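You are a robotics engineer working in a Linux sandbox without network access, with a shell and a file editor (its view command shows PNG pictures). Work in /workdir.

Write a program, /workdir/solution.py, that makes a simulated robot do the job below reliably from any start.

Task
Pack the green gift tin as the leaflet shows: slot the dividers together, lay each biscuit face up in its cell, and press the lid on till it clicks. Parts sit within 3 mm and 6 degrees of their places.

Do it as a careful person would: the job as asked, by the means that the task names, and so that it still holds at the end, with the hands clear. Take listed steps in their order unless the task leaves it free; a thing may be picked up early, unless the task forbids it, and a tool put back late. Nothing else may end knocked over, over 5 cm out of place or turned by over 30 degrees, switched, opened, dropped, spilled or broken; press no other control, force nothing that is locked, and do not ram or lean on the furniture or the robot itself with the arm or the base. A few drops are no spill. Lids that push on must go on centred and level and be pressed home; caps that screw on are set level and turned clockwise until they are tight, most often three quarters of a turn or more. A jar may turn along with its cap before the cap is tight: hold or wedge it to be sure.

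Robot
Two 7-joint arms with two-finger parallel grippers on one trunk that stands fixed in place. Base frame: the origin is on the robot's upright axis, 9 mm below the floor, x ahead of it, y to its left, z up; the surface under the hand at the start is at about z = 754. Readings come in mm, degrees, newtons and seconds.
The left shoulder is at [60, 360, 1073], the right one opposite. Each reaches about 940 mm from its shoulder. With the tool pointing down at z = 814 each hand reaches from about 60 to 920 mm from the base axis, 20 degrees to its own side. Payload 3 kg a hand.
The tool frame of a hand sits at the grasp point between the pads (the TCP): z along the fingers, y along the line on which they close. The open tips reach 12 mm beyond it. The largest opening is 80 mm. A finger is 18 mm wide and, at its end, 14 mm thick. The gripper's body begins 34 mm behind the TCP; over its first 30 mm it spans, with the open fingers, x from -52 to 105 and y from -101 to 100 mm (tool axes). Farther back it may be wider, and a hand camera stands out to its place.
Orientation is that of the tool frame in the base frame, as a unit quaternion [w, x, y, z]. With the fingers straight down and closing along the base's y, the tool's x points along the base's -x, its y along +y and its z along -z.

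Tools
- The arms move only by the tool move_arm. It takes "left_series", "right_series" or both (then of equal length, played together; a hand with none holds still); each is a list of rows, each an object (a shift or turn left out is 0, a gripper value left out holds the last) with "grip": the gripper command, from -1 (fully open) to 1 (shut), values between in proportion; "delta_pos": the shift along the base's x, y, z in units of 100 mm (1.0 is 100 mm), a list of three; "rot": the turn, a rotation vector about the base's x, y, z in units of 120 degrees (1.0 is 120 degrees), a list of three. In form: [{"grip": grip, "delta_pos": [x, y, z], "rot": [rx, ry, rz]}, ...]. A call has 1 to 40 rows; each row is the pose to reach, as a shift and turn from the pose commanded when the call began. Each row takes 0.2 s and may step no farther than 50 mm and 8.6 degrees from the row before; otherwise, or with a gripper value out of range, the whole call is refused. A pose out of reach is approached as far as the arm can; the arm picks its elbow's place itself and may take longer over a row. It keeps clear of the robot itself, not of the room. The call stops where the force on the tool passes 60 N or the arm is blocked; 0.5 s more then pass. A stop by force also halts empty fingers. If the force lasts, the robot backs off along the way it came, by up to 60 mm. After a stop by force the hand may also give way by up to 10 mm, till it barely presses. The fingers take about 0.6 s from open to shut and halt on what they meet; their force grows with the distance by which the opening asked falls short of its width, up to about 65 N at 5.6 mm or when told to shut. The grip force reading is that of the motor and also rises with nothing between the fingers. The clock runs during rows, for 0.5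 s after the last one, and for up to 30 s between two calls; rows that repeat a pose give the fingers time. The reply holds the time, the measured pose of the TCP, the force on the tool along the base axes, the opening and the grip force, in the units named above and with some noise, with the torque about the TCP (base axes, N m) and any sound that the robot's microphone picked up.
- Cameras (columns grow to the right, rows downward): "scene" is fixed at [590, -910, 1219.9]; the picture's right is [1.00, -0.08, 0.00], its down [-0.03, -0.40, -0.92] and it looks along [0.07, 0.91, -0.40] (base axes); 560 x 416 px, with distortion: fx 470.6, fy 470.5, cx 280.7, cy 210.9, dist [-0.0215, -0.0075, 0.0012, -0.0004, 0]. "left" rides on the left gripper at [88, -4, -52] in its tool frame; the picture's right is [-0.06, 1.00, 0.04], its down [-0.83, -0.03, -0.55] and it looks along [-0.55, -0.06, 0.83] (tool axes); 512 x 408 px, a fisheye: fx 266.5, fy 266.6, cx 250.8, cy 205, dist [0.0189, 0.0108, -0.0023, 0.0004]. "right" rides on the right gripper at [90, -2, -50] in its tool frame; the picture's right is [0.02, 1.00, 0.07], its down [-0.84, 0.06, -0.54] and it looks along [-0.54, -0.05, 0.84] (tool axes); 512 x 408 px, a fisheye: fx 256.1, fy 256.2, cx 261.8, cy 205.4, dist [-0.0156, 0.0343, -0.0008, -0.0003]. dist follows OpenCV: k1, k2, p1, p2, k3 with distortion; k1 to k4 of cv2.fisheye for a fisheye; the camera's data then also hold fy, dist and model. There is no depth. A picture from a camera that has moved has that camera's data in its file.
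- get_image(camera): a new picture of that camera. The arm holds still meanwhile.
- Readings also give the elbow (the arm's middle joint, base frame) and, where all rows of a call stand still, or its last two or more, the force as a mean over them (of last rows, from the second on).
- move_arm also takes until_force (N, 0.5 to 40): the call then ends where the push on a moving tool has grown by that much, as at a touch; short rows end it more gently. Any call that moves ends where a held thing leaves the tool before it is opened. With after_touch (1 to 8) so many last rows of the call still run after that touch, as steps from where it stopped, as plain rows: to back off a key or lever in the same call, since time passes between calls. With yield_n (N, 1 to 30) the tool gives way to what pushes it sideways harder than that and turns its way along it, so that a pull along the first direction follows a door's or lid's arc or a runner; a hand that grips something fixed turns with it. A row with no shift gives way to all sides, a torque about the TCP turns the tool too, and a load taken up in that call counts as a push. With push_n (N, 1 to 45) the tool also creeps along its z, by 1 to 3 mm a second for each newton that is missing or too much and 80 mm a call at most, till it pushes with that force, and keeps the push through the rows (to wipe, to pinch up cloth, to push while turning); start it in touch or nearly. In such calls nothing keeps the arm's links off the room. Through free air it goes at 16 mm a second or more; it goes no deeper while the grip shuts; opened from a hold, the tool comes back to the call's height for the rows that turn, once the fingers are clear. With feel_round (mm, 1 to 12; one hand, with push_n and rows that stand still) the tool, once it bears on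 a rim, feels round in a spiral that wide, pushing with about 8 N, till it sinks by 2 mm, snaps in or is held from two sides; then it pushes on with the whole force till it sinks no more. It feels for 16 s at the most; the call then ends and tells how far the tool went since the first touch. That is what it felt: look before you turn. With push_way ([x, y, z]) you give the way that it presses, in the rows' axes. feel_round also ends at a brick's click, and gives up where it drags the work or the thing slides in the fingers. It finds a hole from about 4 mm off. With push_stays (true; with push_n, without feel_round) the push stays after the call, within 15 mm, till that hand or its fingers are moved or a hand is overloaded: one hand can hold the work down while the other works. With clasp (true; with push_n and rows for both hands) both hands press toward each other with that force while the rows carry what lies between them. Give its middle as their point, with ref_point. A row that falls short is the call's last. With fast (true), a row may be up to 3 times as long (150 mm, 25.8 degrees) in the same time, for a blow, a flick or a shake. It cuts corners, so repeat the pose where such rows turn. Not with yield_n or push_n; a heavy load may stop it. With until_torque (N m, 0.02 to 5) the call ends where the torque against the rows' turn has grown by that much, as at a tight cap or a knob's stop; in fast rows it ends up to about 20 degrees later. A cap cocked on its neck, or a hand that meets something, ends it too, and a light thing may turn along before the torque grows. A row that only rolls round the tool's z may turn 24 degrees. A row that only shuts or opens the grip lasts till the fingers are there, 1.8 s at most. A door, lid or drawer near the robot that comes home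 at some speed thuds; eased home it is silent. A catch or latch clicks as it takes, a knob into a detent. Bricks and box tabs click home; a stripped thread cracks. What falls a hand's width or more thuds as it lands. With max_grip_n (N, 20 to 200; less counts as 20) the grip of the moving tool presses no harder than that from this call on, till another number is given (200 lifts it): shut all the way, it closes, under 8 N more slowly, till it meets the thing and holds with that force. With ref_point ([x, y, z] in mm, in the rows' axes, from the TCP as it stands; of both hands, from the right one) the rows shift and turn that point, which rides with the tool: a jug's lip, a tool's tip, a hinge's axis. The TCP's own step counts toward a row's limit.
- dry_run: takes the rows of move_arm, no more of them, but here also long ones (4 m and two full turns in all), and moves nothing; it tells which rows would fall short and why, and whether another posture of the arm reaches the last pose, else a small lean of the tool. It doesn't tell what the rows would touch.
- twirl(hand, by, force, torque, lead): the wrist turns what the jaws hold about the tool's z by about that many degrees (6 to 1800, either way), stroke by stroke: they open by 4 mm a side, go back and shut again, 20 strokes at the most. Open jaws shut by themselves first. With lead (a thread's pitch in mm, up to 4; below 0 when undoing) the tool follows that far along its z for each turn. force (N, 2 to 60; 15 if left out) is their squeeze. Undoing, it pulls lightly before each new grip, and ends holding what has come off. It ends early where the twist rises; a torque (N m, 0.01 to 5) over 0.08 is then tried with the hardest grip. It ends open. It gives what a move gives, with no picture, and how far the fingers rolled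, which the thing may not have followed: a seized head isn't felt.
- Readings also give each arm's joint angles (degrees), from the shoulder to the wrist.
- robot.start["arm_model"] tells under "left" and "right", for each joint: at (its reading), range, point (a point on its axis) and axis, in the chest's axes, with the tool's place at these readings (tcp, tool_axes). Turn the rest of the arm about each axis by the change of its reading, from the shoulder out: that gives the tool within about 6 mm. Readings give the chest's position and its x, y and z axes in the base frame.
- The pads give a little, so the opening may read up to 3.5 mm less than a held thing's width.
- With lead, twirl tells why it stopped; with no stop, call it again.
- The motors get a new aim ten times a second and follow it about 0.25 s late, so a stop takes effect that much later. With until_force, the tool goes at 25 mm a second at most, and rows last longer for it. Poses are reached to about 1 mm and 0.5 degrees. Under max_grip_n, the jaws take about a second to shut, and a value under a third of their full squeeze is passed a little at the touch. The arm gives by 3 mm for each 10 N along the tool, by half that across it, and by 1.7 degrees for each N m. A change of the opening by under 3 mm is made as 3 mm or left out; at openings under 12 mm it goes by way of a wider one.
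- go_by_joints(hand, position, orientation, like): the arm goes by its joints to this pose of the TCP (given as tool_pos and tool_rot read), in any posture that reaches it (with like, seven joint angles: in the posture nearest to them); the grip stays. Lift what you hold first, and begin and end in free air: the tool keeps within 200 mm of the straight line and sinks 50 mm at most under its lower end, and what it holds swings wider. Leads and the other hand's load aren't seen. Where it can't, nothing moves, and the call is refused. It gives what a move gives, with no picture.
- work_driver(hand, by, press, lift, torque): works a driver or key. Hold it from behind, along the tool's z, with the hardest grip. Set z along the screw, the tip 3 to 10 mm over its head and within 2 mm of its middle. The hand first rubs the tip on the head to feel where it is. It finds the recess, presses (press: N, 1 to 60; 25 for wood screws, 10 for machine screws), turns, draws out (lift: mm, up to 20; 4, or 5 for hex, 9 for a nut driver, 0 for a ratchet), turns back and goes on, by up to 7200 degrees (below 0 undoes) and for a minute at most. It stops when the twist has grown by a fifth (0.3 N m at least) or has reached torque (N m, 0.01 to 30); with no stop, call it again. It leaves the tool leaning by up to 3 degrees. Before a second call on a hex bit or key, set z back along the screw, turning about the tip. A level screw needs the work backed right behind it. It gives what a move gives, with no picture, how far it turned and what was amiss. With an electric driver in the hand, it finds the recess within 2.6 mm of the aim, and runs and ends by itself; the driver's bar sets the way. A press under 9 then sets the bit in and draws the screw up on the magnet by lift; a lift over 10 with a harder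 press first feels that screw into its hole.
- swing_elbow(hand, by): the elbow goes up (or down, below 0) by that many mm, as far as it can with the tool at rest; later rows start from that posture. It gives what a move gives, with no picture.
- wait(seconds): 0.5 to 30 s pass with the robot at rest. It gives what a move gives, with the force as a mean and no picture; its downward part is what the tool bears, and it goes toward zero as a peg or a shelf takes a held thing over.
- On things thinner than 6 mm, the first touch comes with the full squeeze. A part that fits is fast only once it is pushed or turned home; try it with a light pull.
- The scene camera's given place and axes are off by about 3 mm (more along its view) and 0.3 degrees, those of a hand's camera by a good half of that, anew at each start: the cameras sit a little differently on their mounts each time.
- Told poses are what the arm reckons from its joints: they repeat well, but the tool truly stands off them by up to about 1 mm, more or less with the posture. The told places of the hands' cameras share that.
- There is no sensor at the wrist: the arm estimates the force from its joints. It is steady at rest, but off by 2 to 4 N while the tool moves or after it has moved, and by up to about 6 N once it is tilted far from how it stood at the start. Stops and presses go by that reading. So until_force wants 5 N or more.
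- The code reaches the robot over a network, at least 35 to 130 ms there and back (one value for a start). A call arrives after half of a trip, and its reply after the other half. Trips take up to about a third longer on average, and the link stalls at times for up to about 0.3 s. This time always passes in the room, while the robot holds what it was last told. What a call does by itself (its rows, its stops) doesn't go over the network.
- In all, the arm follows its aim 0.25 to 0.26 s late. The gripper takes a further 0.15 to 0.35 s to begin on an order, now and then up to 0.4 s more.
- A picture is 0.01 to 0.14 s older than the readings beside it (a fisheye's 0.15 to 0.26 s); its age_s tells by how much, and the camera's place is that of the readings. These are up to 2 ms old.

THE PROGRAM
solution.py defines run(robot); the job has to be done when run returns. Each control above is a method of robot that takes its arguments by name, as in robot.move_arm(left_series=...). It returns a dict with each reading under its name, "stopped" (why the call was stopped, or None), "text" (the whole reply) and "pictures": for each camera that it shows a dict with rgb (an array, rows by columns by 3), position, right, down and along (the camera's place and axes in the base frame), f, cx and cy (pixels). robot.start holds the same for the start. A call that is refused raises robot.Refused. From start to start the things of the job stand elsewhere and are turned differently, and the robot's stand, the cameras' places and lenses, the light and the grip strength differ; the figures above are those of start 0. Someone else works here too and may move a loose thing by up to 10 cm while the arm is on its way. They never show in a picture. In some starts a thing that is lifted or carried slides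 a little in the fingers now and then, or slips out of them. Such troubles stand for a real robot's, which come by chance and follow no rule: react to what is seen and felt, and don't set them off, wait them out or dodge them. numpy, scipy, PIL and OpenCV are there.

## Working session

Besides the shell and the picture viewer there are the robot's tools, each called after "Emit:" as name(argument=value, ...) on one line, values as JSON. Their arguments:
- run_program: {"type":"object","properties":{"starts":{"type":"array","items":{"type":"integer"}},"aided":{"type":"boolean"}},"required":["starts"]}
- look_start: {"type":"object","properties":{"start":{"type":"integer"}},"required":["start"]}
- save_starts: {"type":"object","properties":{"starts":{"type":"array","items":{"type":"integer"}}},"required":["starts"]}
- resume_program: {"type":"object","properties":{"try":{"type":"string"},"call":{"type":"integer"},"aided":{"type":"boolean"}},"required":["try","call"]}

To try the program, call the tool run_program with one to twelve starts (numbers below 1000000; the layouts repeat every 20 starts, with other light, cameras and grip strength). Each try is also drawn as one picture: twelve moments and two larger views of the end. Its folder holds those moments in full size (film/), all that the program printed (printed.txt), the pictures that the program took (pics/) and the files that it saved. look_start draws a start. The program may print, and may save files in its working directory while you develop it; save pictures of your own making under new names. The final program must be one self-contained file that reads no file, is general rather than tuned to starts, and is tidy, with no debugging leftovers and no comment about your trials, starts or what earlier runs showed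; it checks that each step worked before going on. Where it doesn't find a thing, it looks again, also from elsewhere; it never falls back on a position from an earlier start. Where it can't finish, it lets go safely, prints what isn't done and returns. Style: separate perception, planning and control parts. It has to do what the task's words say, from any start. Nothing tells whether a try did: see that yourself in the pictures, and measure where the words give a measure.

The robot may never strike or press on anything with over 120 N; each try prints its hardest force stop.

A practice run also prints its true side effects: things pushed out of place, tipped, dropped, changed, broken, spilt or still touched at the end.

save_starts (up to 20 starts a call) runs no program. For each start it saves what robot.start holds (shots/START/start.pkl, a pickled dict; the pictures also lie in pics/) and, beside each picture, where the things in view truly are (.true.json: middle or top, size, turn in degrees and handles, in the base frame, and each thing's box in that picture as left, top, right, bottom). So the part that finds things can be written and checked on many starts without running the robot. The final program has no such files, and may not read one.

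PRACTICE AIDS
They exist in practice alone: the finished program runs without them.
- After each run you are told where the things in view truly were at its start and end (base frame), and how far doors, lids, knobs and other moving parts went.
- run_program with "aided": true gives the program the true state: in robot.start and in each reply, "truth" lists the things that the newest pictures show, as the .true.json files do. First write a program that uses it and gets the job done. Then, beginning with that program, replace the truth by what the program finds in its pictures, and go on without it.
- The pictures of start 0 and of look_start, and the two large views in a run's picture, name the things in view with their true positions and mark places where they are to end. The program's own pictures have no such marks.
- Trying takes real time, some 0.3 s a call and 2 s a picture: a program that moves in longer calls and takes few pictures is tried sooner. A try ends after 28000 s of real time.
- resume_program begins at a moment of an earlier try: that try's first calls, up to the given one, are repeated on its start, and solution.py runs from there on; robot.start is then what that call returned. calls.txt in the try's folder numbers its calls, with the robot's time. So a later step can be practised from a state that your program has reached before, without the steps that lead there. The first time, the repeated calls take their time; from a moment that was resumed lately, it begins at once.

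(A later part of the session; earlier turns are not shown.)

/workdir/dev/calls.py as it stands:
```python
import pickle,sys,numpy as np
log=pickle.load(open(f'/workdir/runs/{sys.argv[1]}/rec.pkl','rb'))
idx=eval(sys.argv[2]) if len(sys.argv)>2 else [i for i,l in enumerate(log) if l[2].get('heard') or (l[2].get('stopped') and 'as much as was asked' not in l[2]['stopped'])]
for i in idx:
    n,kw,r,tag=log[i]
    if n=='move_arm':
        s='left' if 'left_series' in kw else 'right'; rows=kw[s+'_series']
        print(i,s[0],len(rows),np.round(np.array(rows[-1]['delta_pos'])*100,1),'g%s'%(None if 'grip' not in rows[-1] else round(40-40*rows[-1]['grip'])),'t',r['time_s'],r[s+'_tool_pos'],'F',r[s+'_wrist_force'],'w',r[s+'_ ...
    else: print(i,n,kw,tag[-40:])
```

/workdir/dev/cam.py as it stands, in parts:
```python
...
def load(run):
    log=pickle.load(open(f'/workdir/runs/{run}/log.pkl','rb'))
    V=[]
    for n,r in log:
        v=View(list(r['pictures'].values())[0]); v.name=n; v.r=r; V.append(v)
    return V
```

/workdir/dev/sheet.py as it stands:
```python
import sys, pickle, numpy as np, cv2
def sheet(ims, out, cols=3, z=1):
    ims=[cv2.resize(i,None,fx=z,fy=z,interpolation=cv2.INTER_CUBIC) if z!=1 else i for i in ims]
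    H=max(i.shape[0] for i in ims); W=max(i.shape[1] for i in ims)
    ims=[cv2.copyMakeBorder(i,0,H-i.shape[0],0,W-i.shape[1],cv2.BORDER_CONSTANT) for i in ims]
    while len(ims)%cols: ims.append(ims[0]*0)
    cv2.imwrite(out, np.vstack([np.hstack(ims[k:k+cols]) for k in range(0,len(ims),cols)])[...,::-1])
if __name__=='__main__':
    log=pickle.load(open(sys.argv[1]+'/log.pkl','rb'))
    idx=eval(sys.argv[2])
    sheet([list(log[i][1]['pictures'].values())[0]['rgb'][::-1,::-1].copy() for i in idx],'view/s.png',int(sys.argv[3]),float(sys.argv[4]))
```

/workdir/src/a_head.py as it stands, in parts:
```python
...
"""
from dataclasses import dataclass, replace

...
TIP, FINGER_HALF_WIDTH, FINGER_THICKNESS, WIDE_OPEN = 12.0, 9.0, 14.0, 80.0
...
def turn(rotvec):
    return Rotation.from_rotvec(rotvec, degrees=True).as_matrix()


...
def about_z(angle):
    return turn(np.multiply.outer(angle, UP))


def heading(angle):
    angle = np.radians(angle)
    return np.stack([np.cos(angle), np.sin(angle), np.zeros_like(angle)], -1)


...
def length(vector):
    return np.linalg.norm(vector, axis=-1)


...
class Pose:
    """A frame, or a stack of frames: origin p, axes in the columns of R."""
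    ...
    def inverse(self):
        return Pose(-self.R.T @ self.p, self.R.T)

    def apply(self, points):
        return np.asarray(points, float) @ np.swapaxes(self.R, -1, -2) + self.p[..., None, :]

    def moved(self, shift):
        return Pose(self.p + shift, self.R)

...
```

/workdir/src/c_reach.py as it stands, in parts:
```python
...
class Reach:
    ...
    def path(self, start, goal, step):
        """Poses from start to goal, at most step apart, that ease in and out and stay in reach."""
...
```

```bash
cd /workdir && cat runs/013_start113/notes.txt | tail -7| sed -E 's/array//g; s/ +/ /g'; echo; grep -v -E "card|pressed|settled|carried" runs/013_start112/notes.txt | sed -E 's/array//g; s/ +/ /g' | cut -c1-220; python dev/calls.py 013_start112; grep -h -E "nudge|LOST|MOVED|GUARD|SHORT|no plan" runs/013_start11[145679]/notes.txt | sed -E 's/ +/ /g; s/nudge .*( [^ ]+:[^ ]+ [^ ]+:[^ ]+ [^ ]+:[^ ]+ )/\1/' | cut -c1-160
```

```text
[33] settled [ 0.2 -0.11 -0.35]
[50] pressed [-0.3 -0.21 0.38] 41.6:-2 38.3:-2 35.6:1 30.8:-2 28.0:-2 24.3:-0 21.3:-1 17.6:-2 13.8:-2 10.4:-1 7.1:-1 3.4:-2 0.6:-1 0.5:6 0.5:9 0.4:19 []
[53] card done [ 5.1 -1.01 -13.52] 1 tin [-1. 0. 0.]
[62] card grip 1.9 (([-5.4, -0.1, 14.1]), -180, 0)
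[64] SHORT left [-0.55 -0.53 4.09] [37.0, 39.6, -0.9, 98.8, 0.6, 41.7, 24.2] stopped in row 16 (left hand): the held thing left the tool; the commanded pose is now the measured one
[64] carried 0.0 stopped in row 16 (left hand): the held thing left the tool; the commanded pose is now the measured one []
[65] LOST [{'name': 'green gift tin', 'centre': [600.0, -67.0, 756.0], 'size': [199.0, 199.0, 41.0], 'yaw': 168.0, 'tilt': 0, 'foot_top_z': [736.0, 777.0]}, {'name': 'card divider', 'centre': [593.0, -99.0, 756.0], 'size': [191.0, 3.0, 33.0], 'yaw': 168.0, 'tilt': 1, 'foot_top_z': [740.0, 773.0]}, {'name': 'card divider', 'centre': [604.0, -20.0, 775.0], 'size': [191.0, 3.0, 33.0], 'yaw': 164.0, 'tilt': 12, 'foot_top_z': [739.0, 810.0]}, {'name': 'card divider', 'centre': [560.0, 261.0, 757.0], 'size': [191.0, 3.0, 33.0], 'yaw': 93.0, 'tilt': 180, 'foot_top_z': [741.0, 774.0]}, {'name': 'card divider', 'centre': [594.0, 262.0, 757.0], 'size': [191.0, 3.0, 33.0], 'yaw': 93.0, 'tilt': 180, 'foot_top_z': [741.0, 774.0]}, {'name': 'chocolate sandwich biscuit', 'centre': [618.0, -285.0, 748.0], 'size': [47.0, 47.0, 16.0], 'yaw': -113.0, 'tilt': 0, 'foot_top_z': [740.0, 756.0]}, {'name': 'chocolate sandwich biscuit', 'centre': [497.0, -338.0, 748.0], 'size': [47.0, 47.0, 16.0], 'yaw': -77.0, 'tilt': 0, 'foot_top_z': [740.0, 756.0]}, {'name': 'chocolate sandwich biscuit', 'centre': [627.0, -375.0, 748.0], 'size': [47.0, 47.0, 16.0], 'yaw': -165.0, 'tilt': 0, 'foot_top_z': [740.0, 756.0]}, {'name': 'chocolate sandwich biscuit', 'centre': [669.0, -419.0, 748.0], 'size': [47.0, 47.0, 16.0], 'yaw': -86.0, 'tilt': 0, 'foot_top_z': [740.0, 756.0]}, {'name': 'apricot sandwich biscuit', 'centre': [465.0, -403.0, 747.0], 'size': [47.0, 47.0, 15.0], 'yaw': -124.0, 'tilt': 0, 'foot_top_z':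 [740.0, 755.0]}, {'name': 'apricot sandwich biscuit', 'centre': [552.0, -255.0, 747.0], 'size': [47.0, 47.0, 15.0], 'yaw': 31.0, 'tilt': 0, 'foot_top_z': [740.0, 755.0]}, {'name': 'apricot sandwich biscuit', 'centre': [702.0, -310.0, 747.0], 'size': [47.0, 47.0, 15.0], 'yaw': -102.0, 'tilt': 0, 'foot_top_z': [740.0, 755.0]}, {'name': 'apricot sandwich biscuit', 'centre': [623.0, -471.0, 747.0], 'size': [47.0, 47.0, 15.0], 'yaw': 89.0, 'tilt': 0, 'foot_top_z': [740.0, 755.0]}, {'name': 'raspberry sandwich biscuit', 'centre': [545.0, -441.0, 747.0], 'size': [47.0, 47.0, 15.0], 'yaw': 140.0, 'tilt': 0, 'foot_top_z': [740.0, 755.0]}, {'name': 'gift tin lid', 'centre': [762.0, 342.0, 766.0], 'size': [206.0, 206.0, 37.0], 'yaw': 176.0, 'tilt': 5, 'foot_top_z': [736.0, 796.0], 'handles': [[763.0, 343.0, 777.0]]}, {'name': 'divider board', 'centre': [654.0, 265.0, 743.0], 'size': [246.0, 354.0, 14.0], 'yaw': -87.0, 'tilt': 0, 'foot_top_z': [736.0, 750.0]}]
[158] choc (1, 1) left 0 324 w (42.9, 11.6) (([ 0.2, -0.3, 8.7]), -75, 0) (([-0.3, -1. , 8.7]), -75, 0) e [ 0.18 0.36 -0.74] res [-0.32 -0.24] 0 0 []
[171] choc (1, -1) left 0 318 w (42.9, 13.7) (([-1.1, -0.7, 8.5]), 141, 0) (([-1.1, -1.1, 8.3]), 141, 0) e [-0.04 0.12 -0.64] res [-0.24 -0.68] 0 0 []
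[185] choc (-1, 1) left -25 150 w (42.9, 18.6) (([-0.1, 0.6, 12.4]), -91, 0) (([ 1.5, -0.7, 11.9]), -91, 1) e [ 0.47 -0.15 0.38] res [-0.76 -0.32] 0 0 []
[199] choc (-1, -1) right 0 18 w (42.6, 10.2) (([-0.9, 0.6, 9.5]), -34, 0) (([-1.2, 0.6, 9.4]), -34, 0) e [0.52 0.14 0.06] res [0.32 1.24] 0 0 []
[214] nudge 2.4/3.0:0.0 1.2/2.0:0.4 -0.0/0.8:0.4 -1.2/0.8:2.3 [ 3.3 -2.2 -0.1] 2.8 [ 4. -3. 0.] 15.0
[228] nudge 2.9/3.0:-0.2 1.7/1.9:-0.3 0.5/0.9:-0.1 -0.7/0.7:1.5 [-4.4 2.8 0.1] 3.9 [-5. 3. 0.] -15.0
[243] apri (1, 0) left 0 306 w (42.9, 17.9) (([-0.9, -0.6, 8.4]), -155, 0) (([ 0.2, -0.1, 8.3]), -155, 1) e [ 0.12 -0.26 -0.24] res [ 0.22 -0.46] 0 0 []
[256] apri (0, 1) left 10 318 w (42.6, 11.9) (([ 0.5, -0.8, 10.5]), -145, 0) (([ 0. , -0.8, 10. ]), -145, 1) e [0.32 0.3 0.58] res [-0.54 0.22] 0 0 []
[270] apri (0, -1) left 10 354 w (42.9, 14.4) (([-1.4, -0.4, 9.9]), 83, 0) (([-1.4, -0.2, 9.8]), 84, 0) e [-0.01 0.43 -0.12] res [ 0.54 -0.22] 1 0 []
[278] LOST [631.1 239.4 831.8] ['crash'] None
[280] {'name': 'apricot sandwich biscuit', 'centre': [685.0, 171.0, 748.0], 'size': [44.0, 44.0, 14.0], 'yaw': 63.0, 'tilt': 0, 'foot_top_z': [740.0, 755.0]}
[283] no plan apri (-1, 0)
[291] LOST [695.3 231.4 830. ] ['crash'] None
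[293] {'name': 'raspberry sandwich biscuit', 'centre': [-11107.0, 22157.0, -60001.0], 'size': [44.0, 44.0, 14.0], 'yaw': 80.0, 'tilt': 0, 'foot_top_z': [-60008.0, -59994.0]}
[296] no plan rasp (0, 0)
[307] lid grip 0 20.7 (([ 0.4, -1. , 15.7]), 88, 0)
[309] lid over 20.7 (([ 0.6, -1.2, 15.4]), 88, 0)
[328] [([695.0, 233.0, 756.0], -100.0, 0, [737.0, 775.0]), ([695.0, 233.0, 782.0], 80.0, 0, [765.0, 799.0])]
276 r 3 [0. 0. 0.] g41 t 373.0 [740.0, -210.7, 758.0] F [-0.9, -1.0, -0.5] w 39.9 0.0 crash stopped in row 3 (right hand): the held thing left the tool; the commanded pose is now the measured one 
289 l 3 [0. 0. 0.] g41 t 400.6 [655.3, -58.3, 756.0] F [-0.4, 0.4, -0.8] w 39.9 0.1 crash stopped in row 3 (left hand): the held thing left the tool; the commanded pose is now the measured one 
323 l 1 [-0.9  0.2 -3.5] gNone t 442.4 [695.8, 232.7, 798.1] F [-3.7, 2.3, 40.3] w 20.7 65.1 snap  
[181] GUARD [0.3 0.4 3.13]
[188] SHORT right [ -2.49 -0.09 -11.38] [43.3, 56.0, 0.5, 68.4, 0.9, 55.9, 4.2] None
[196] BISCUIT MOVED
[228]  1.8/1.5:1.4 0.6/1.0:2.6 -0.6/0.9:5.7 [ 3.6 -2.2 -0.1] 3.8 [ 4. -2. 0.] 14.0
[239]  1.3/1.6:0.8 0.1/0.8:2.2 -1.1/0.8:5.1 [-2.8 2.7 0. ] 5.2 [-4. 2. 0.] -14.0
[244] GUARD [ 0.5 -0.4 4.63]
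[251] SHORT left [-1.35 1.14 -6.68] [10.8, 48.1, 14.9, 84.2, -13.7, 50.0, -3.9] None
[264] BISCUIT MOVED
[322]  0.5/0.7:0.3 -0.7/0.1:2.0 -1.9/0.1:4.6 [ 4.7 -2.6 -0.1] 3.8 [ 5. -3. 0.] 14.0
[337]  0.9/1.3:-0.5 -0.3/0.3:-1.2 -1.5/-0.0:0.4 [-4.3 3.2 0. ] 0.9 [-5. 3. 0.] -14.0
[362]  0.5/0.2:-2.6 -0.7/-0.0:-0.5 -1.9/-0.1:1.6 [ 4. -2.5 0.1] 2.3 [ 4. -3. 0.] 15.0
[375]  0.3/0.8:1.0 -0.9/-0.0:0.4 -2.1/-0.0:3.7 [-2.9 2. -0.1] 3.5 [-3. 2. 0.] -15.0
[184] SHORT right [-2.91 -1.86 -8.17] [24.1, 58.3, 1.0, 65.2, -3.1, 47.5, 4.8] None
[194] BISCUIT MOVED
[235] nudge 2.7/2.9:0.3 1.5/1.9:1.4 0.3/1.6:4.1 [ 4.4 -2.4 0.2] 4.0 [ 4. -3. 0.] 15.0
[246]  2.1/1.8:0.5 0.9/1.6:2.4 -0.3/1.5:5.0 [-2.9 2.2 0.2] 3.5 [-3. 2. 0.] -14.0
[319]  1.6/2.0:1.5 0.4/0.9:2.5 -0.8/0.7:4.6 [ 4.9 -3.1 0. ] 4.4 [ 3. -3. 0.] 10.0
[330]  1.1/1.5:0.0 -0.1/0.7:0.0 -1.3/0.6:1.9 [-3.6 3.1 0.1] 0.8 [-4. 3. 0.] -14.0
[355]  0.8/0.7:0.9 -0.4/0.7:3.9 -1.6/0.7:4.7 [ 3.6 -2.7 -0.2] 3.0 [ 4. -3. 0.] 16.0
[367]  1.2/1.6:0.2 0.0/0.6:0.5 -1.2/0.6:2.4 [-4.4 2.5 0. ] 2.0 [-4. 3. 0.] -15.0
[198] BISCUIT MOVED
[230]  1.8/1.9:1.3 0.6/1.8:4.3 -0.6/1.8:6.0 [ 3.4 -2.9 0. ] 6.9 [ 4. -4. 0.] 15.0
[241]  2.3/2.1:0.1 1.1/1.9:2.3 -0.1/1.8:5.2 [-3.7 3.3 0.1] 4.2 [-4. 4. 0.] -15.0
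[292] SHORT right [ -4.19 -2.12 -13.36] [38.9, 29.3, -7.7, 115.3, 5.0, 37.9, 32.9] None
[312]  1.7/1.6:0.2 0.5/0.9:1.8 -0.7/0.9:4.9 [ 3.4 -2.9 -0.1] 4.1 [ 3. -2. 0.] 15.0
[323]  1.6/1.8:0.2 0.4/1.0:0.6 -0.8/1.0:3.8 [-4.1 3.2 -0.1] 2.3 [-4. 3. 0.] -15.0
[325] BISCUIT MOVED
[356]  1.6/1.5:-0.6 0.4/0.9:0.6 -0.8/0.9:3.5 [ 3.4 -3. 0.2] 3.2 [ 3. -3. 0.] 15.0
[367]  1.6/1.6:-0.1 0.4/1.1:0.8 -0.8/1.1:3.7 [-3.7 3.6 -0.2] 3.1 [-3. 4. 0.] -15.0
[151] BISCUIT MOVED
[187] GUARD [-0.1 0.4 3.52]
[194] SHORT right [ -1.98 1.72 -10.23] [41.1, 58.6, 4.3, 64.5, -2.5, 57.5, 0.4] None
[232]  1.8/1.9:-0.6 0.6/0.9:1.9 -0.6/0.9:3.8 [ 4. -3.6 0. ] 4.8 [ 4. -4. 0.] 14.0
[243]  2.1/1.6:-1.0 0.9/1.2:0.1 -0.3/1.1:3.0 [-3.8 2.9 -0.2] 2.8 [-4. 3. 0.] -14.0
[259] BISCUIT MOVED
[320]  0.3/0.5:-0.2 -0.9/0.2:0.9 -2.1/0.1:3.7 [ 4.4 -2.5 0. ] 3.7 [ 4. -2. 0.] -346.0
[332]  0.7/0.4:-0.1 -0.5/0.2:2.5 -1.7/0.1:4.7 [-3.6 3.1 0. ] 3.2 [-4. 2. 0.] 345.0
[362]  0.6/1.2:0.8 -0.6/-0.1:0.4 -1.8/-0.3:2.3 [ 3.4 -3.1 0. ] 4.0 [ 3. -3. 0.] 14.0
[374]  0.6/0.2:0.2 -0.6/-0.4:1.5 -1.8/-0.4:3.5 [-3.9 3.2 0. ] 2.4 [-3. 3. 0.] -15.0
[194] SHORT right [-2. -0.45 -4.08] [45.3, 59.3, -0.6, 65.0, 0.9, 37.8, 0.7] None
[203] BISCUIT MOVED
[230] nudge 2.6/2.6:0.1 1.4/2.0:0.6 0.2/2.0:3.8 [ 4. -2. -0.1] 3.1 [ 1. -1. 0.] 4.0
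[241] nudge 2.8/3.1:0.1 1.6/2.2:-0.6 0.4/2.0:1.1 [-4.7 2.3 -0.1] 2.6 [-2. 0. 0.] -5.0
[311]  1.2/1.5:0.1 -0.0/1.0:1.7 -1.2/0.9:3.7 [ 3.9 -2.2 -0.1] 4.7 [ 1. -1. 0.] 4.0
[327]  0.7/0.7:1.5 -0.5/0.7:5.0 -1.7/0.7:7.0 [-3.1 2.4 0. ] 6.0 [-1. 0. 0.] -4.0
[338] SHORT left [ -6.5 2.1 -16.19] [6.7, 40.9, 11.1, 96.2, -7.8, 44.8, -1.0] None
[358]  0.7/0.8:0.3 -0.5/0.7:2.5 -1.7/0.7:6.6 [ 4.2 -3. -0.2] 7.2 [ 1. -1. 0.] 4.0
[370]  1.1/1.1:-0.5 -0.1/0.7:1.3 -1.3/0.7:3.9 [-4. 2.7 -0.2] 2.6 [-1. 0. 0.] -3.0
[161] BISCUIT MOVED
[228]  1.7/1.9:0.1 0.5/1.7:2.0 -0.7/1.6:4.8 [ 4.1 -2.2 0. ] 4.4 [ 4. -1. 0.] 15.0
[243]  1.7/1.6:-0.6 0.5/1.4:1.2 -0.7/1.7:6.6 [-3.2 2. -0.2] 5.3 [-5. 2. 0.] -15.0
[274] GUARD [-0.4 0.7 3.75]
[281] SHORT right [ -3.62 2.61 -13.35] [20.1, 44.0, 3.1, 91.7, -0.9, 44.5, 4.8] None
[291] BISCUIT MOVED
[323]  0.7/0.6:-0.1 -0.5/0.6:1.4 -1.7/0.6:3.5 [ 4. -2.7 -0.1] 5.6 [ 3. -4. 0.] 15.0
[339]  0.8/0.9:0.7 -0.4/0.7:2.9 -1.6/0.7:5.3 [-4. 2. 0.] 4.8 [-4. 3. 0.] -15.0
[364]  1.7/1.3:-0.2 0.5/0.7:0.9 -0.7/0.6:3.5 [ 3.8 -2.9 -0.1] 6.1 [ 4. -4. 0.] 15.0
[376]  0.8/1.1:-1.3 -0.4/0.7:0.5 -1.6/0.7:2.9 [-4. 3.6 -0.1] 3.5 [-4. 4. 0.] -14.0
```

```bash
cd /workdir && python - <<'E'
import pickle,glob,numpy as np
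for f in sorted(glob.glob('runs/01[23]_*/rec.pkl')):
    log=pickle.load(open(f,'rb'))
    W={'left':[], 'right':[]}; M={}
    for i,l in enumerate(log):
        for k,v in l[2].items():
            if 'out of reach' in k and 'other arm' not in str(v): print(f[14:17],i,k[:5],str(v)[:150])
        if l[0]=='get_image' and l[3].endswith('_grip') and l[1]['camera']!='scene':
            s=l[1]['camera']; r=log[i-1][2]; ask=40-40*log[i-1][1][s+'_series'][-1]['grip']
            if l[3].endswith('b_grip'): W[s].append((round(r[s+'_grip_width']-ask,1),r[s+'_grasp_force']))
            else: M[l[3].split(':')[1][:3]]=r[s+'_grasp_force']
    print(f[14:17],M,' '.join('%s%.1f:%.0f'%(s[0],a,b) for s in W for a,b in W[s]))
E
grep -h -A2 GUARD runs/013_start11[1469]/notes.txt | grep -v SHORT | cut -c1-50
```

```text
100 {'car': 23.0, 'lid': 22.8} l1.7:5 r1.7:4 r2.1:6 r2.1:5 r2.1:5 r1.7:4 r1.7:4 r2.1:6 r2.1:4
101 {'car': 38.8, 'lid': 38.7} r1.5:11 r1.5:10 r1.5:8 r1.5:8 r1.5:7 r1.9:8 r1.9:8 r1.9:8 r1.5:7
102 {'car': 22.3, 'lid': 21.6} l1.7:5 l2.3:6 l1.9:4 r2.2:5 r2.3:4 r2.3:5 r2.3:5 r2.2:4 r2.0:6 r2.1:5
103 {'car': 45.3, 'lid': 45.1} r1.6:12 r1.8:10 r1.6:8 r1.8:10 r1.8:9 r1.8:9 r1.6:8 r2.0:11 r2.0:10
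104 {'car': 45.4, 'lid': 45.7} l1.6:6 l1.6:7 l1.6:6 r1.6:6 r1.4:8 r2.0:7 r1.4:7
105 {'car': 59.0} 
107 {'car': 44.3, 'lid': 44.0} l1.4:11 l1.4:14 l1.7:16 r1.4:11 r1.4:12 r1.4:9 r1.7:12 r1.7:16 r1.7:12
108 {'car': 27.2} 
109 {'car': 65.0, 'lid': 65.2} l1.3:10 l1.7:14 l1.7:14 r1.3:10 r1.7:14 r1.7:12 r1.7:15 r1.7:12 r1.7:12
110 {'car': 30.8} 
111 {'car': 51.4, 'lid': 51.3} l2.2:14 r1.9:14 r1.6:10 r1.6:14 r1.6:14 r1.9:14 r1.9:15 r1.9:9 r1.9:15
112 {'car': 65.5, 'lid': 65.0} l2.0:12 l2.0:14 l2.0:19 l2.0:18 l1.7:12 l2.0:14 l-1.0:0 r1.7:10 r-1.0:0
113 {'car': 33.7} 
114 {'car': 34.0, 'lid': 34.4} l1.9:10 l1.9:10 r1.6:10 r1.9:9 r2.2:10 r1.9:10 r2.2:10 r1.6:10 r1.9:10
115 {'car': 66.8, 'lid': 66.7} l1.4:10 r1.9:10 r1.9:13 r1.9:12 r1.9:11 r1.9:14 r1.7:12 r1.4:12 r1.7:9
116 {'car': 50.5, 'lid': 51.0} l1.6:11 l1.6:10 l1.6:10 r1.9:15 r1.4:15 r1.7:15 r1.6:14 r1.6:15 r1.7:15
117 {'car': 54.8, 'lid': 55.2} l2.0:10 l1.7:15 l2.0:16 l2.0:16 l2.0:16 l1.7:10 l2.0:16 r1.7:15 r1.7:16
119 {'car': 24.6, 'lid': 24.8} r1.9:9 r1.9:8 r2.2:9 r2.2:10 r2.2:10 r1.9:7 r2.2:10 r1.9:7 r2.2:10
[181] GUARD [0.3  0.4  3.13]
[194] choc (-1, 1) right 0 0 w (44.2, 14.4) (array
--
[244] GUARD [ 0.5  -0.4   4.63]
[261] apri (1, 0) left 0 330 w (44.8, 14.3) (array
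--
[187] GUARD [-0.1   0.4   3.52]
[204] choc (-1, 1) right 0 6 w (41.9, 15.1) (array
--
[274] GUARD [-0.4   0.7   3.75]
[289] apri (0, -1) right 0 6 w (43.6, 10.1) (array
```

```bash
cd /workdir && cat > src/b_view.py <<'E'


# ---------------------------------------------------------------------------------------------
# Perception
# ---------------------------------------------------------------------------------------------

# Tones are mixes of the logarithms of red, green and blue. A step in a tone does not depend on
# the camera's gain or colour cast.
BRIGHT = np.array([1.0, 1.0, 1.0]) / 3
RED = np.array([1.0, 0.0, 0.0])
BLUE = np.array([0.0, 0.0, 1.0])
WARM = np.array([0.6, 0.4, -1.0])
GREEN = np.array([-0.8, 1.0, -0.2])


class View:
    """A picture, with its camera's geometry and the gripper that stands in its way."""

    def __init__(self, picture, hand=None, opening=WIDE_OPEN, mount_error=(0.0, 0.0, 0.0)):
        left, _, right = np.linalg.svd(np.array([picture["right"], picture["down"], picture["along"]], float).T)
        self.camera = Pose(np.array(picture["position"], float), left @ right)
        self.hand, self.opening = hand, opening
        if hand is not None:
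            self.camera = self.camera.moved(hand.R @ mount_error)
        self.focal = np.array([picture["f"], picture.get("fy", picture["f"])])
        self.middle = np.array([picture["cx"], picture["cy"]])
        self.fisheye, self.distortion = picture.get("model") == "fisheye", picture.get("dist", [0.0] * 5)
        self.image = np.log(cv2.GaussianBlur(np.asarray(picture["rgb"], np.float32), (0, 0), 0.6) + 20.0)

    def project(self, points):
        local = (points - self.camera.p) @ self.camera.R
        if self.fisheye:
            radius = length(local[..., :2]) + 1e-9
            angle = np.arctan2(radius, local[..., 2])
            gain = angle * np.polyval([*self.distortion[::-1], 1.0], angle ** 2) / radius
            return local[..., :2] * gain[..., None] * self.focal + self.middle
        k1, k2, p1, p2, k3 = self.distortion
        flat = local[..., :2] / local[..., 2:]
        square = np.sum(flat ** 2, -1, keepdims=True)
        gain = np.polyval([k3, k2, k1, 1.0], square) + 2 * flat @ [[p2], [p1]]
        return (flat * gain + square * [p2, p1]) * self.focal + self.middle

    def sees(self, points):
        """Which points are in the picture and not behind the gripper."""
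        pixels = self.project(points)
        seen = np.all((pixels > 3) & (pixels < np.array(self.image.shape[1::-1]) - 4), -1)
        if self.fisheye:
            seen &= length(pixels - self.middle) < 0.5 * self.image.shape[1]
        if self.hand is not None:
            eye = (self.camera.p - self.hand.p) @ self.hand.R
            rays = (points - self.camera.p) @ self.hand.R
            _, y, z = np.moveaxis(eye + rays * eye[0] / np.maximum(-rays[..., :1], 1e-6), -1, 0)
            aside = np.abs(y) - self.opening / 2
            finger = (z < 23.0) & (aside > np.maximum(-7.0, -z - 24.0)) & (aside < 22.0 + np.maximum(0.0, 4.0 - z))
            seen &= ~finger & (z > -24.0)
        return seen

    def at(self, pixels):
        rows = pixels.reshape(-1, *pixels.shape[-2:]).astype(np.float32)
        colours = cv2.remap(self.image, rows, None, cv2.INTER_LINEAR, borderMode=cv2.BORDER_REPLICATE)
        return colours.reshape(*pixels.shape[:-1], 3)

    def colours(self, points):
        return self.at(self.project(points))


@dataclass
class Outline:
    """Points on the edges of a thing. Seen along its tangent, the tone is higher on an edge's left."""
    points: np.ndarray
    tangents: np.ndarray
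    tones: np.ndarray

    @classmethod
    def of_lines(cls, lines, tone, spacing):
        points, tangents = [], []
        for start, end in np.array(lines, float):
            count = max(3, int(length(end - start) / spacing))
            points += list(np.linspace(start, end, count))
            tangents += [(end - start) / length(end - start)] * count
        return cls(np.array(points), np.array(tangents), np.tile(tone, (len(points), 1)))

    @classmethod
    def of_square(cls, half, z, tone, corner=8.0):
        side = np.array([[half, corner - half, z], [half, half - corner, z]])
        return cls.of_lines([side @ about_z(angle).T for angle in (0, 90, 180, 270)], tone, 4.0)

    @classmethod
    def of_circle(cls, radius, tone):
        angles = np.arange(0.0, 360.0, 5.0)
        return cls(radius * heading(angles), heading(angles + 90.0), np.tile(tone, (len(angles), 1)))

    def __add__(self, other):
        return Outline(np.vstack([self.points, other.points]), np.vstack([self.tangents, other.tangents]),
                       np.vstack([self.tones, other.tones]))


@dataclass
class Fit:
    pose: Pose
    scale: float
    seen: np.ndarray
    matched: np.ndarray

    @property
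    def support(self):
        """The share of the outline in view that lies on edges of the pictures."""
        return self.matched.sum() / max(self.seen.sum(), 0.25 * len(self.seen))


def find_edges(view, points, tangents, tones, search):
    """For each point, the pixel of the best edge up to search mm to either side, its normal and its strength."""
    pixels = view.project(points)
    along = view.project(points + tangents) - pixels
    normals = along[:, ::-1] * [1, -1] / length(along)[:, None]
    span = np.maximum(2.5, search * view.focal[0] / length(points - view.camera.p))[:, None]
    offsets = np.arange(-np.ceil(span.max()) - 3, np.ceil(span.max()) + 3.1, 0.5)
    across = offsets[:, None] * normals[:, None]
    colours = sum(view.at((pixels + k * normals[:, ::-1] * [1, -1])[:, None] + across) for k in (-1, 0, 1)) / 3
    slope = 2 * ndimage.gaussian_filter1d(np.einsum("nkc,nc->nk", colours, tones), 1.2, axis=1, order=1)
    peaks = (slope >= np.roll(slope, 1, 1)) & (slope > np.roll(slope, -1, 1)) & (np.abs(offsets) <= span)
    merit = np.where(peaks, slope * (1 - 0.5 * (offsets / span) ** 2), 0.0)
    rows, best = np.arange(len(points)), np.clip(merit.argmax(1), 1, len(offsets) - 2)
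    before, peak, after = slope[rows, best - 1], slope[rows, best], slope[rows, best + 1]
    offset = offsets[best] + 0.25 * np.clip((after - before) / np.maximum(2 * peak - before - after, 1e-6), -1, 1)
    return pixels + offset[:, None] * normals, normals, merit[rows, best]


def fit_outline(views, outline, pose, scale, spread, search):
    """Move an outline onto the edges in the views.

    spread tells how far it may be off in its own x, y and z, in its turns about them and in percent
    of its scale; 0 holds a value fixed.
    """
    spread = np.array(spread, float)
    free = spread > 0

    def placed(values):
        change = np.zeros(7)
        change[free] = values * spread[free]
        return pose * Pose(change[:3], turn(change[3:6])), scale * (1 + change[6] / 100)

    def misses(values):
        frame, size = placed(values)
        points = frame.apply(size * outline.points)
        return np.array([np.sum((view.project(points) - pixels) * normals, 1)
                         for view, (pixels, normals, _) in zip(views, edges)])

    values = np.zeros(free.sum())
    for share in (1.0, 0.6, 0.3, 0.1, 0.0):
        frame, size = placed(values)
        points, tangents = frame.apply(size * outline.points), outline.tangents @ frame.R.T
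        edges = [find_edges(view, points, tangents, outline.tones, share * search) for view in views]
        seen = np.array([view.sees(points) for view in views])
        found = seen & np.array([strength > 0.03 for _, _, strength in edges])
        values = least_squares(lambda v: np.append(misses(v)[found], v), values,
                               loss="soft_l1" if share > 0.5 else "cauchy", f_scale=0.7).x
    return Fit(*placed(values), seen.sum(0), (found & (np.abs(misses(values)) < 1.2)).sum(0))
E
cat > dev/data.py <<'E'
import pickle,glob,sys,os,numpy as np,cv2
sys.path.insert(0,'/workdir/dev')
from sheet import sheet
np.set_printoptions(precision=2,suppress=True,linewidth=200)
for f in sorted(glob.glob('/workdir/src/[a-d]_*.py')): exec(compile(open(f).read(),f,'exec'))
class Shot: pass
def shots(run):
    log=pickle.load(open(f'/workdir/runs/{run}/rec.pkl','rb')); out=[]
    for i,(n,kw,r,tag) in enumerate(log):
        if 'left_tool_pos' in r: last=r
        for cam,p in (r.get('pictures') or {}).items():
            s=Shot(); s.i=i; s.cam=cam; s.pic=p; s.stack=tag; s.tag=tag.split(':')[-1] if i else 'start'; s.truth=r.get('truth'); s.hand=None; s.opening=80; s.run=run
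            if cam!='scene':
                w,x,y,z=last[cam+'_tool_rot']; s.hand=Pose(np.array(last[cam+'_tool_pos'],float),Rotation.from_quat([x,y,z,w]).as_matrix()); s.opening=last[cam+'_grip_width']
            out.append(s)
    return out
RUNS=[os.path.basename(os.path.dirname(f)) for f in sorted(glob.glob('/workdir/runs/01[23]_*/rec.pkl'))]
def sel(T,n): return [t for t in T if n in t['name']]
def draw(s,v,P,ok=None,z=3,pad=25,gamma=.7,crop=True):
    uv=v.project(P); H,W=v.image.shape[:2]
    ins=(uv>0).all(1)&(uv<[W,H]).all(1)
    lo=np.clip(uv[ins].min(0)-pad,0,None).astype(int) if crop and ins.any() else np.array([0,0]); hi=(uv[ins].max(0)+pad).astype(int) if crop and ins.any() else [W,H]
    im=cv2.resize((255*(s.pic['rgb'][lo[1]:hi[1],lo[0]:hi[0]]/255.)**gamma).astype(np.uint8),None,fx=z,fy=z,interpolation=cv2.INTER_CUBIC)
    for k,u in enumerate(uv):
        if ins[k]: cv2.circle(im,tuple(int(round(c)) for c in (u-lo+.5)*z-.5),1,(0,255,255) if ok is None or ok[k] else (255,0,0),-1)
    return im if s.cam=='scene' else im[::-1,::-1].copy()
E
cat > /tmp/t.py <<'E'
exec(open('/workdir/dev/data.py').read())
ims=[]
for run in RUNS:
    S=shots(run); o=[]
    for s in S:
        if s.tag=='survey':
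            v=View(s.pic,s.hand,s.opening); g=cv2.blur(s.pic['rgb'].max(2),(5,5)); yy,xx=np.mgrid[:408,:512]; r=np.hypot(xx-v.middle[0],yy-v.middle[1])
            prof=[np.percentile(g[(r>=k)&(r<k+2)],40) for k in range(230,300,2)]; k=230+2*np.argmax(np.array(prof)<20)
            c=s.hand.inverse()*v.camera
            o.append('%d %.0f %s %.0f'%(k,np.degrees(k/v.focal[0]),np.round(c.p),np.degrees(np.arcsin(-c.R[0,2]))))
    print(run[-3:],o)
print({k:v for k,v in s.pic.items() if k!='rgb'})
E
python /tmp/t.py
```

```text
100 ['230 48 [ 84.  -6. -51.] 30', '230 48 [ 92.   1. -54.] 31']
101 ['280 61 [ 87.   5. -53.] 33', '230 51 [ 86.   5. -54.] 34']
102 ['298 69 [ 83.  -3. -49.] 38', '230 49 [ 90.   3. -48.] 36']
103 ['294 64 [ 86.   4. -52.] 31', '282 64 [ 89.   3. -49.] 34']
104 ['230 49 [ 86.   1. -49.] 34', '230 49 [ 86.   1. -54.] 37']
105 ['298 69 [ 85.  -1. -50.] 39', '230 48 [ 84.   1. -50.] 35']
107 ['230 48 [ 93.   3. -53.] 36', '286 65 [ 89.   3. -48.] 35']
108 ['298 68 [ 94.   0. -53.] 34', '230 49 [ 84.  -2. -48.] 30']
109 ['230 52 [ 89.  -4. -51.] 38', '280 66 [ 93.   6. -52.] 34']
110 ['290 66 [ 92.  -3. -50.] 39', '230 51 [ 86.  -1. -49.] 38']
111 ['294 67 [ 89.  -3. -48.] 37', '230 48 [ 85.   6. -51.] 32']
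112 ['230 51 [ 85.  -5. -52.] 34', '230 52 [ 85.   5. -48.] 38']
113 ['298 70 [ 88.  -1. -50.] 34', '230 50 [ 87.  -2. -53.] 32']
114 ['288 65 [ 88.   4. -49.] 39', '290 63 [ 86.  -5. -53.] 35']
115 ['230 49 [ 86.  -4. -51.] 33', '282 66 [ 89.   7. -48.] 38']
116 ['280 63 [ 90.   6. -53.] 37', '230 48 [ 88.   1. -51.] 36']
117 ['298 64 [ 88.   3. -50.] 31', '230 49 [ 86.   3. -54.] 31']
119 ['288 68 [ 84.  -5. -50.] 34', '230 50 [ 84.   7. -50.] 33']
{'position': array([615.3, -36.2, 983.7]), 'right': array([0.02, 1.  , 0.02]), 'down': array([ 0.83, -0.03,  0.56]), 'along': array([ 0.56,  0.01, -0.83]), 'f': 242.9, 'cx': 244.1, 'cy': 205.4, 'fy': 242.9, 'dist': array([ 0.  ,  0.03,  0.  , -0.  ]), 'model': 'fisheye', 'age_s': 0.161}
```

```bash
cd /workdir && sed -i 's/< 0.5 \* self.image.shape\[1\]/< 0.53 * self.image.shape[1]/' src/b_view.py && cat > src/b_w_things.py <<'E'


def mount_error(view):
    """Where a hand's camera really sits, from how it sees the finger pads; None if they don't show clearly."""
    inner, outer = view.opening / 2 + 3.0, view.opening / 2 + PAD_THICKNESS
    x, top = FINGER_HALF_WIDTH, TIP - PAD_HEIGHT
    finger = np.array([[[x, outer, top + 2], [x, outer, TIP - 1]], [[2 - x, outer, top], [x - 2, outer, top]],
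                       [[x, outer - 2, TIP], [x, inner, TIP]], [[-x, inner, top], [-x, outer - 2, top]]])
    pads = Outline.of_lines([*finger, *(finger[:, ::-1] * [1, -1, 1])], BRIGHT, 1.0)
    bare = copy(view)
    bare.hand = None
    fit = fit_outline([bare], pads, view.hand, 1.0, [3, 3, 3, 0, 0, 0, 0], 6.0)
    return (view.hand.p - fit.pose.p) @ view.hand.R, fit, pads
E
sed -i 's/^from dataclasses import dataclass, replace/from copy import copy\nfrom dataclasses import dataclass, replace/; s/^TIP, FINGER_HALF_WIDTH.*/&\nPAD_THICKNESS, PAD_HEIGHT = 10.0, 16.5/' src/a_head.py
cat > /tmp/t.py <<'E'
exec(open('/workdir/dev/data.py').read())
ims=[]
for run in RUNS:
    S=shots(run)
    for cam in ('left','right'):
        E=[];sup=[];H=[]
        for s in S:
            if s.cam==cam and s.tag in('start','survey','tin','b_hover'):
                v=View(s.pic,s.hand,s.opening); e,f,o=mount_error(v)
                if s.tag=='b_hover':
                    if f.support>.9: H.append(e)
                else: E.append(e); sup.append(f.support)
                if s.tag=='start' and len(ims)<4: ims.append(draw(s,v,f.pose.apply(o.points),f.matched,z=5,pad=10))
        print(run[-3:],np.median(E,0),np.std(E,0),np.round(sup,1),np.median(H,0)-np.median(E,0) if H else '')
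sheet(ims,'view/s.png',1)
E
time python /tmp/t.py
```

```text
100 [-3.7   0.47 -2.85] [1.56 1.11 0.9 ] [0.2 0.3 0.2 0.3 0.2] 
100 [-8.2  -0.4   6.77] [2.65 1.62 2.94] [0.1 0.4 0.3 0.2 0.1] 
101 [-6.77 -0.77 -2.84] [1.66 1.34 3.93] [0.2 0.2 0.3 0.4 0.3] 
101 [-6.51 -0.95  3.62] [3.3  2.95 2.65] [0.2 0.4 0.3 0.3 0.3] 
102 [-3.43 -1.01 -3.24] [3.97 1.58 2.06] [0.4 0.3 0.3 0.3 0.2] 
102 [-4.3  -0.68 -0.72] [5.13 1.26 1.76] [0.3 0.3 0.3 0.1 0.2] 
103 [-6.86 -0.3  -1.08] [5.31 3.58 5.8 ] [0.3 0.3 0.2 0.3 0.3] 
103 [-2.86  3.66 -0.57] [3.01 2.69 2.02] [0.2 0.1 0.1 0.1 0.2] 
104 [-6.    3.2  -2.49] [2.94 1.59 2.51] [0.2 0.4 0.2 0.1 0.2] 
104 [-6.    0.23  6.03] [4.25 2.94 3.12] [0.2 0.4 0.3 0.2 0.1] 
105 [-7.06 -0.11  4.12] [5.64 3.43 4.23] [0.4 0.4 0.3 0.2 0.2] 
105 [-5.07  0.38  5.75] [1.03 0.68 3.13] [0.2 0.4 0.3 0.4 0.2] 
107 [-7.1   0.31  5.32] [3.24 2.01 4.3 ] [0.3 0.4 0.2 0.3 0.1] 
107 [-5.96  1.11  1.48] [5.05 2.39 2.35] [0.2 0.4 0.3 0.4 0.1] 
108 [-6.45  0.28 -2.05] [1.48 0.49 4.53] [0.2 0.3 0.2 0.3 0.2] 
108 [-14.08  -6.02   6.85] [9.19 6.4  4.78] [0.3 0.3 0.2 0.2 0.2] 
109 [-6.3  -0.53 -1.2 ] [2.04 1.63 4.06] [0.2 0.2 0.4 0.4 0.3] 
109 [-6.95 -1.42 -1.72] [3.26 1.24 4.74] [0.4 0.4 0.3 0.2 0.3] 
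110 [-5.61  0.13 -0.51] [0.39 0.18 2.63] [0.3 0.3 0.2 0.4 0.1] 
110 [-4.85 -0.11  1.98] [0.97 0.24 1.74] [0.2 0.4 0.4 0.2 0.1] 
111 [-7.58  0.67  0.  ] [5.49 2.99 4.1 ] [0.2 0.4 0.2 0.1 0. ] 
111 [-2.04  0.06 -1.7 ] [3.67 0.68 0.65] [0.2 0.2 0.1 0.2 0.2] 
112 [-7.72 -0.51  4.5 ] [0.48 0.46 4.78] [0.3 0.4 0.3 0.3 0.1] 
112 [-5.18 -1.38 -1.16] [2.01 0.93 0.56] [0.2 0.2 0.3 0.2 0.3] 
113 [-7.89  0.18 -3.08] [2.76 1.77 3.7 ] [0.3 0.3 0.3 0.2 0.3] 
113 [-7.09  0.46 -0.77] [0.87 0.51 1.31] [0.1 0.2 0.2 0.1 0.2] 
114 [-6.19  0.95  4.16] [0.91 0.56 0.58] [0.4 0.4 0.2 0.3 0.2] 
114 [-4.71  0.37  2.81] [1.76 1.13 2.94] [0.3 0.5 0.4 0.3 0.2] 
115 [-5.14  1.87 -2.31] [3.71 1.81 1.24] [0.2 0.2 0.2 0.2 0.2] 
115 [-7.84 -0.24  0.9 ] [2.23 1.84 3.3 ] [0.2 0.3 0.3 0.2 0.2] 
116 [-2.27 -0.99 -0.32] [3.73 2.1  2.47] [0.3 0.3 0.3 0.2 0.3] 
116 [-8.85  0.23  0.96] [0.84 0.42 0.77] [0.1 0.4 0.2 0.1 0.1] 
117 [-4.   -0.32  2.47] [3.74 1.86 2.61] [0.4 0.4 0.3 0.4 0.3] 
117 [-2.14  1.    0.48] [1.16 0.87 0.94] [0.2 0.2 0.2 0.2 0.1] 
119 [ 0.    1.09 -2.66] [2.97 1.96 1.94] [0.1 0.3 0.3 0.3 0. ] 
119 [-7.54 -0.78 -0.75] [2.38 1.48 3.32] [0.2 0.2 0.3 0.3 0.2] 
real	0m6.718s
user	0m6.688s
sys	0m0.228s
```

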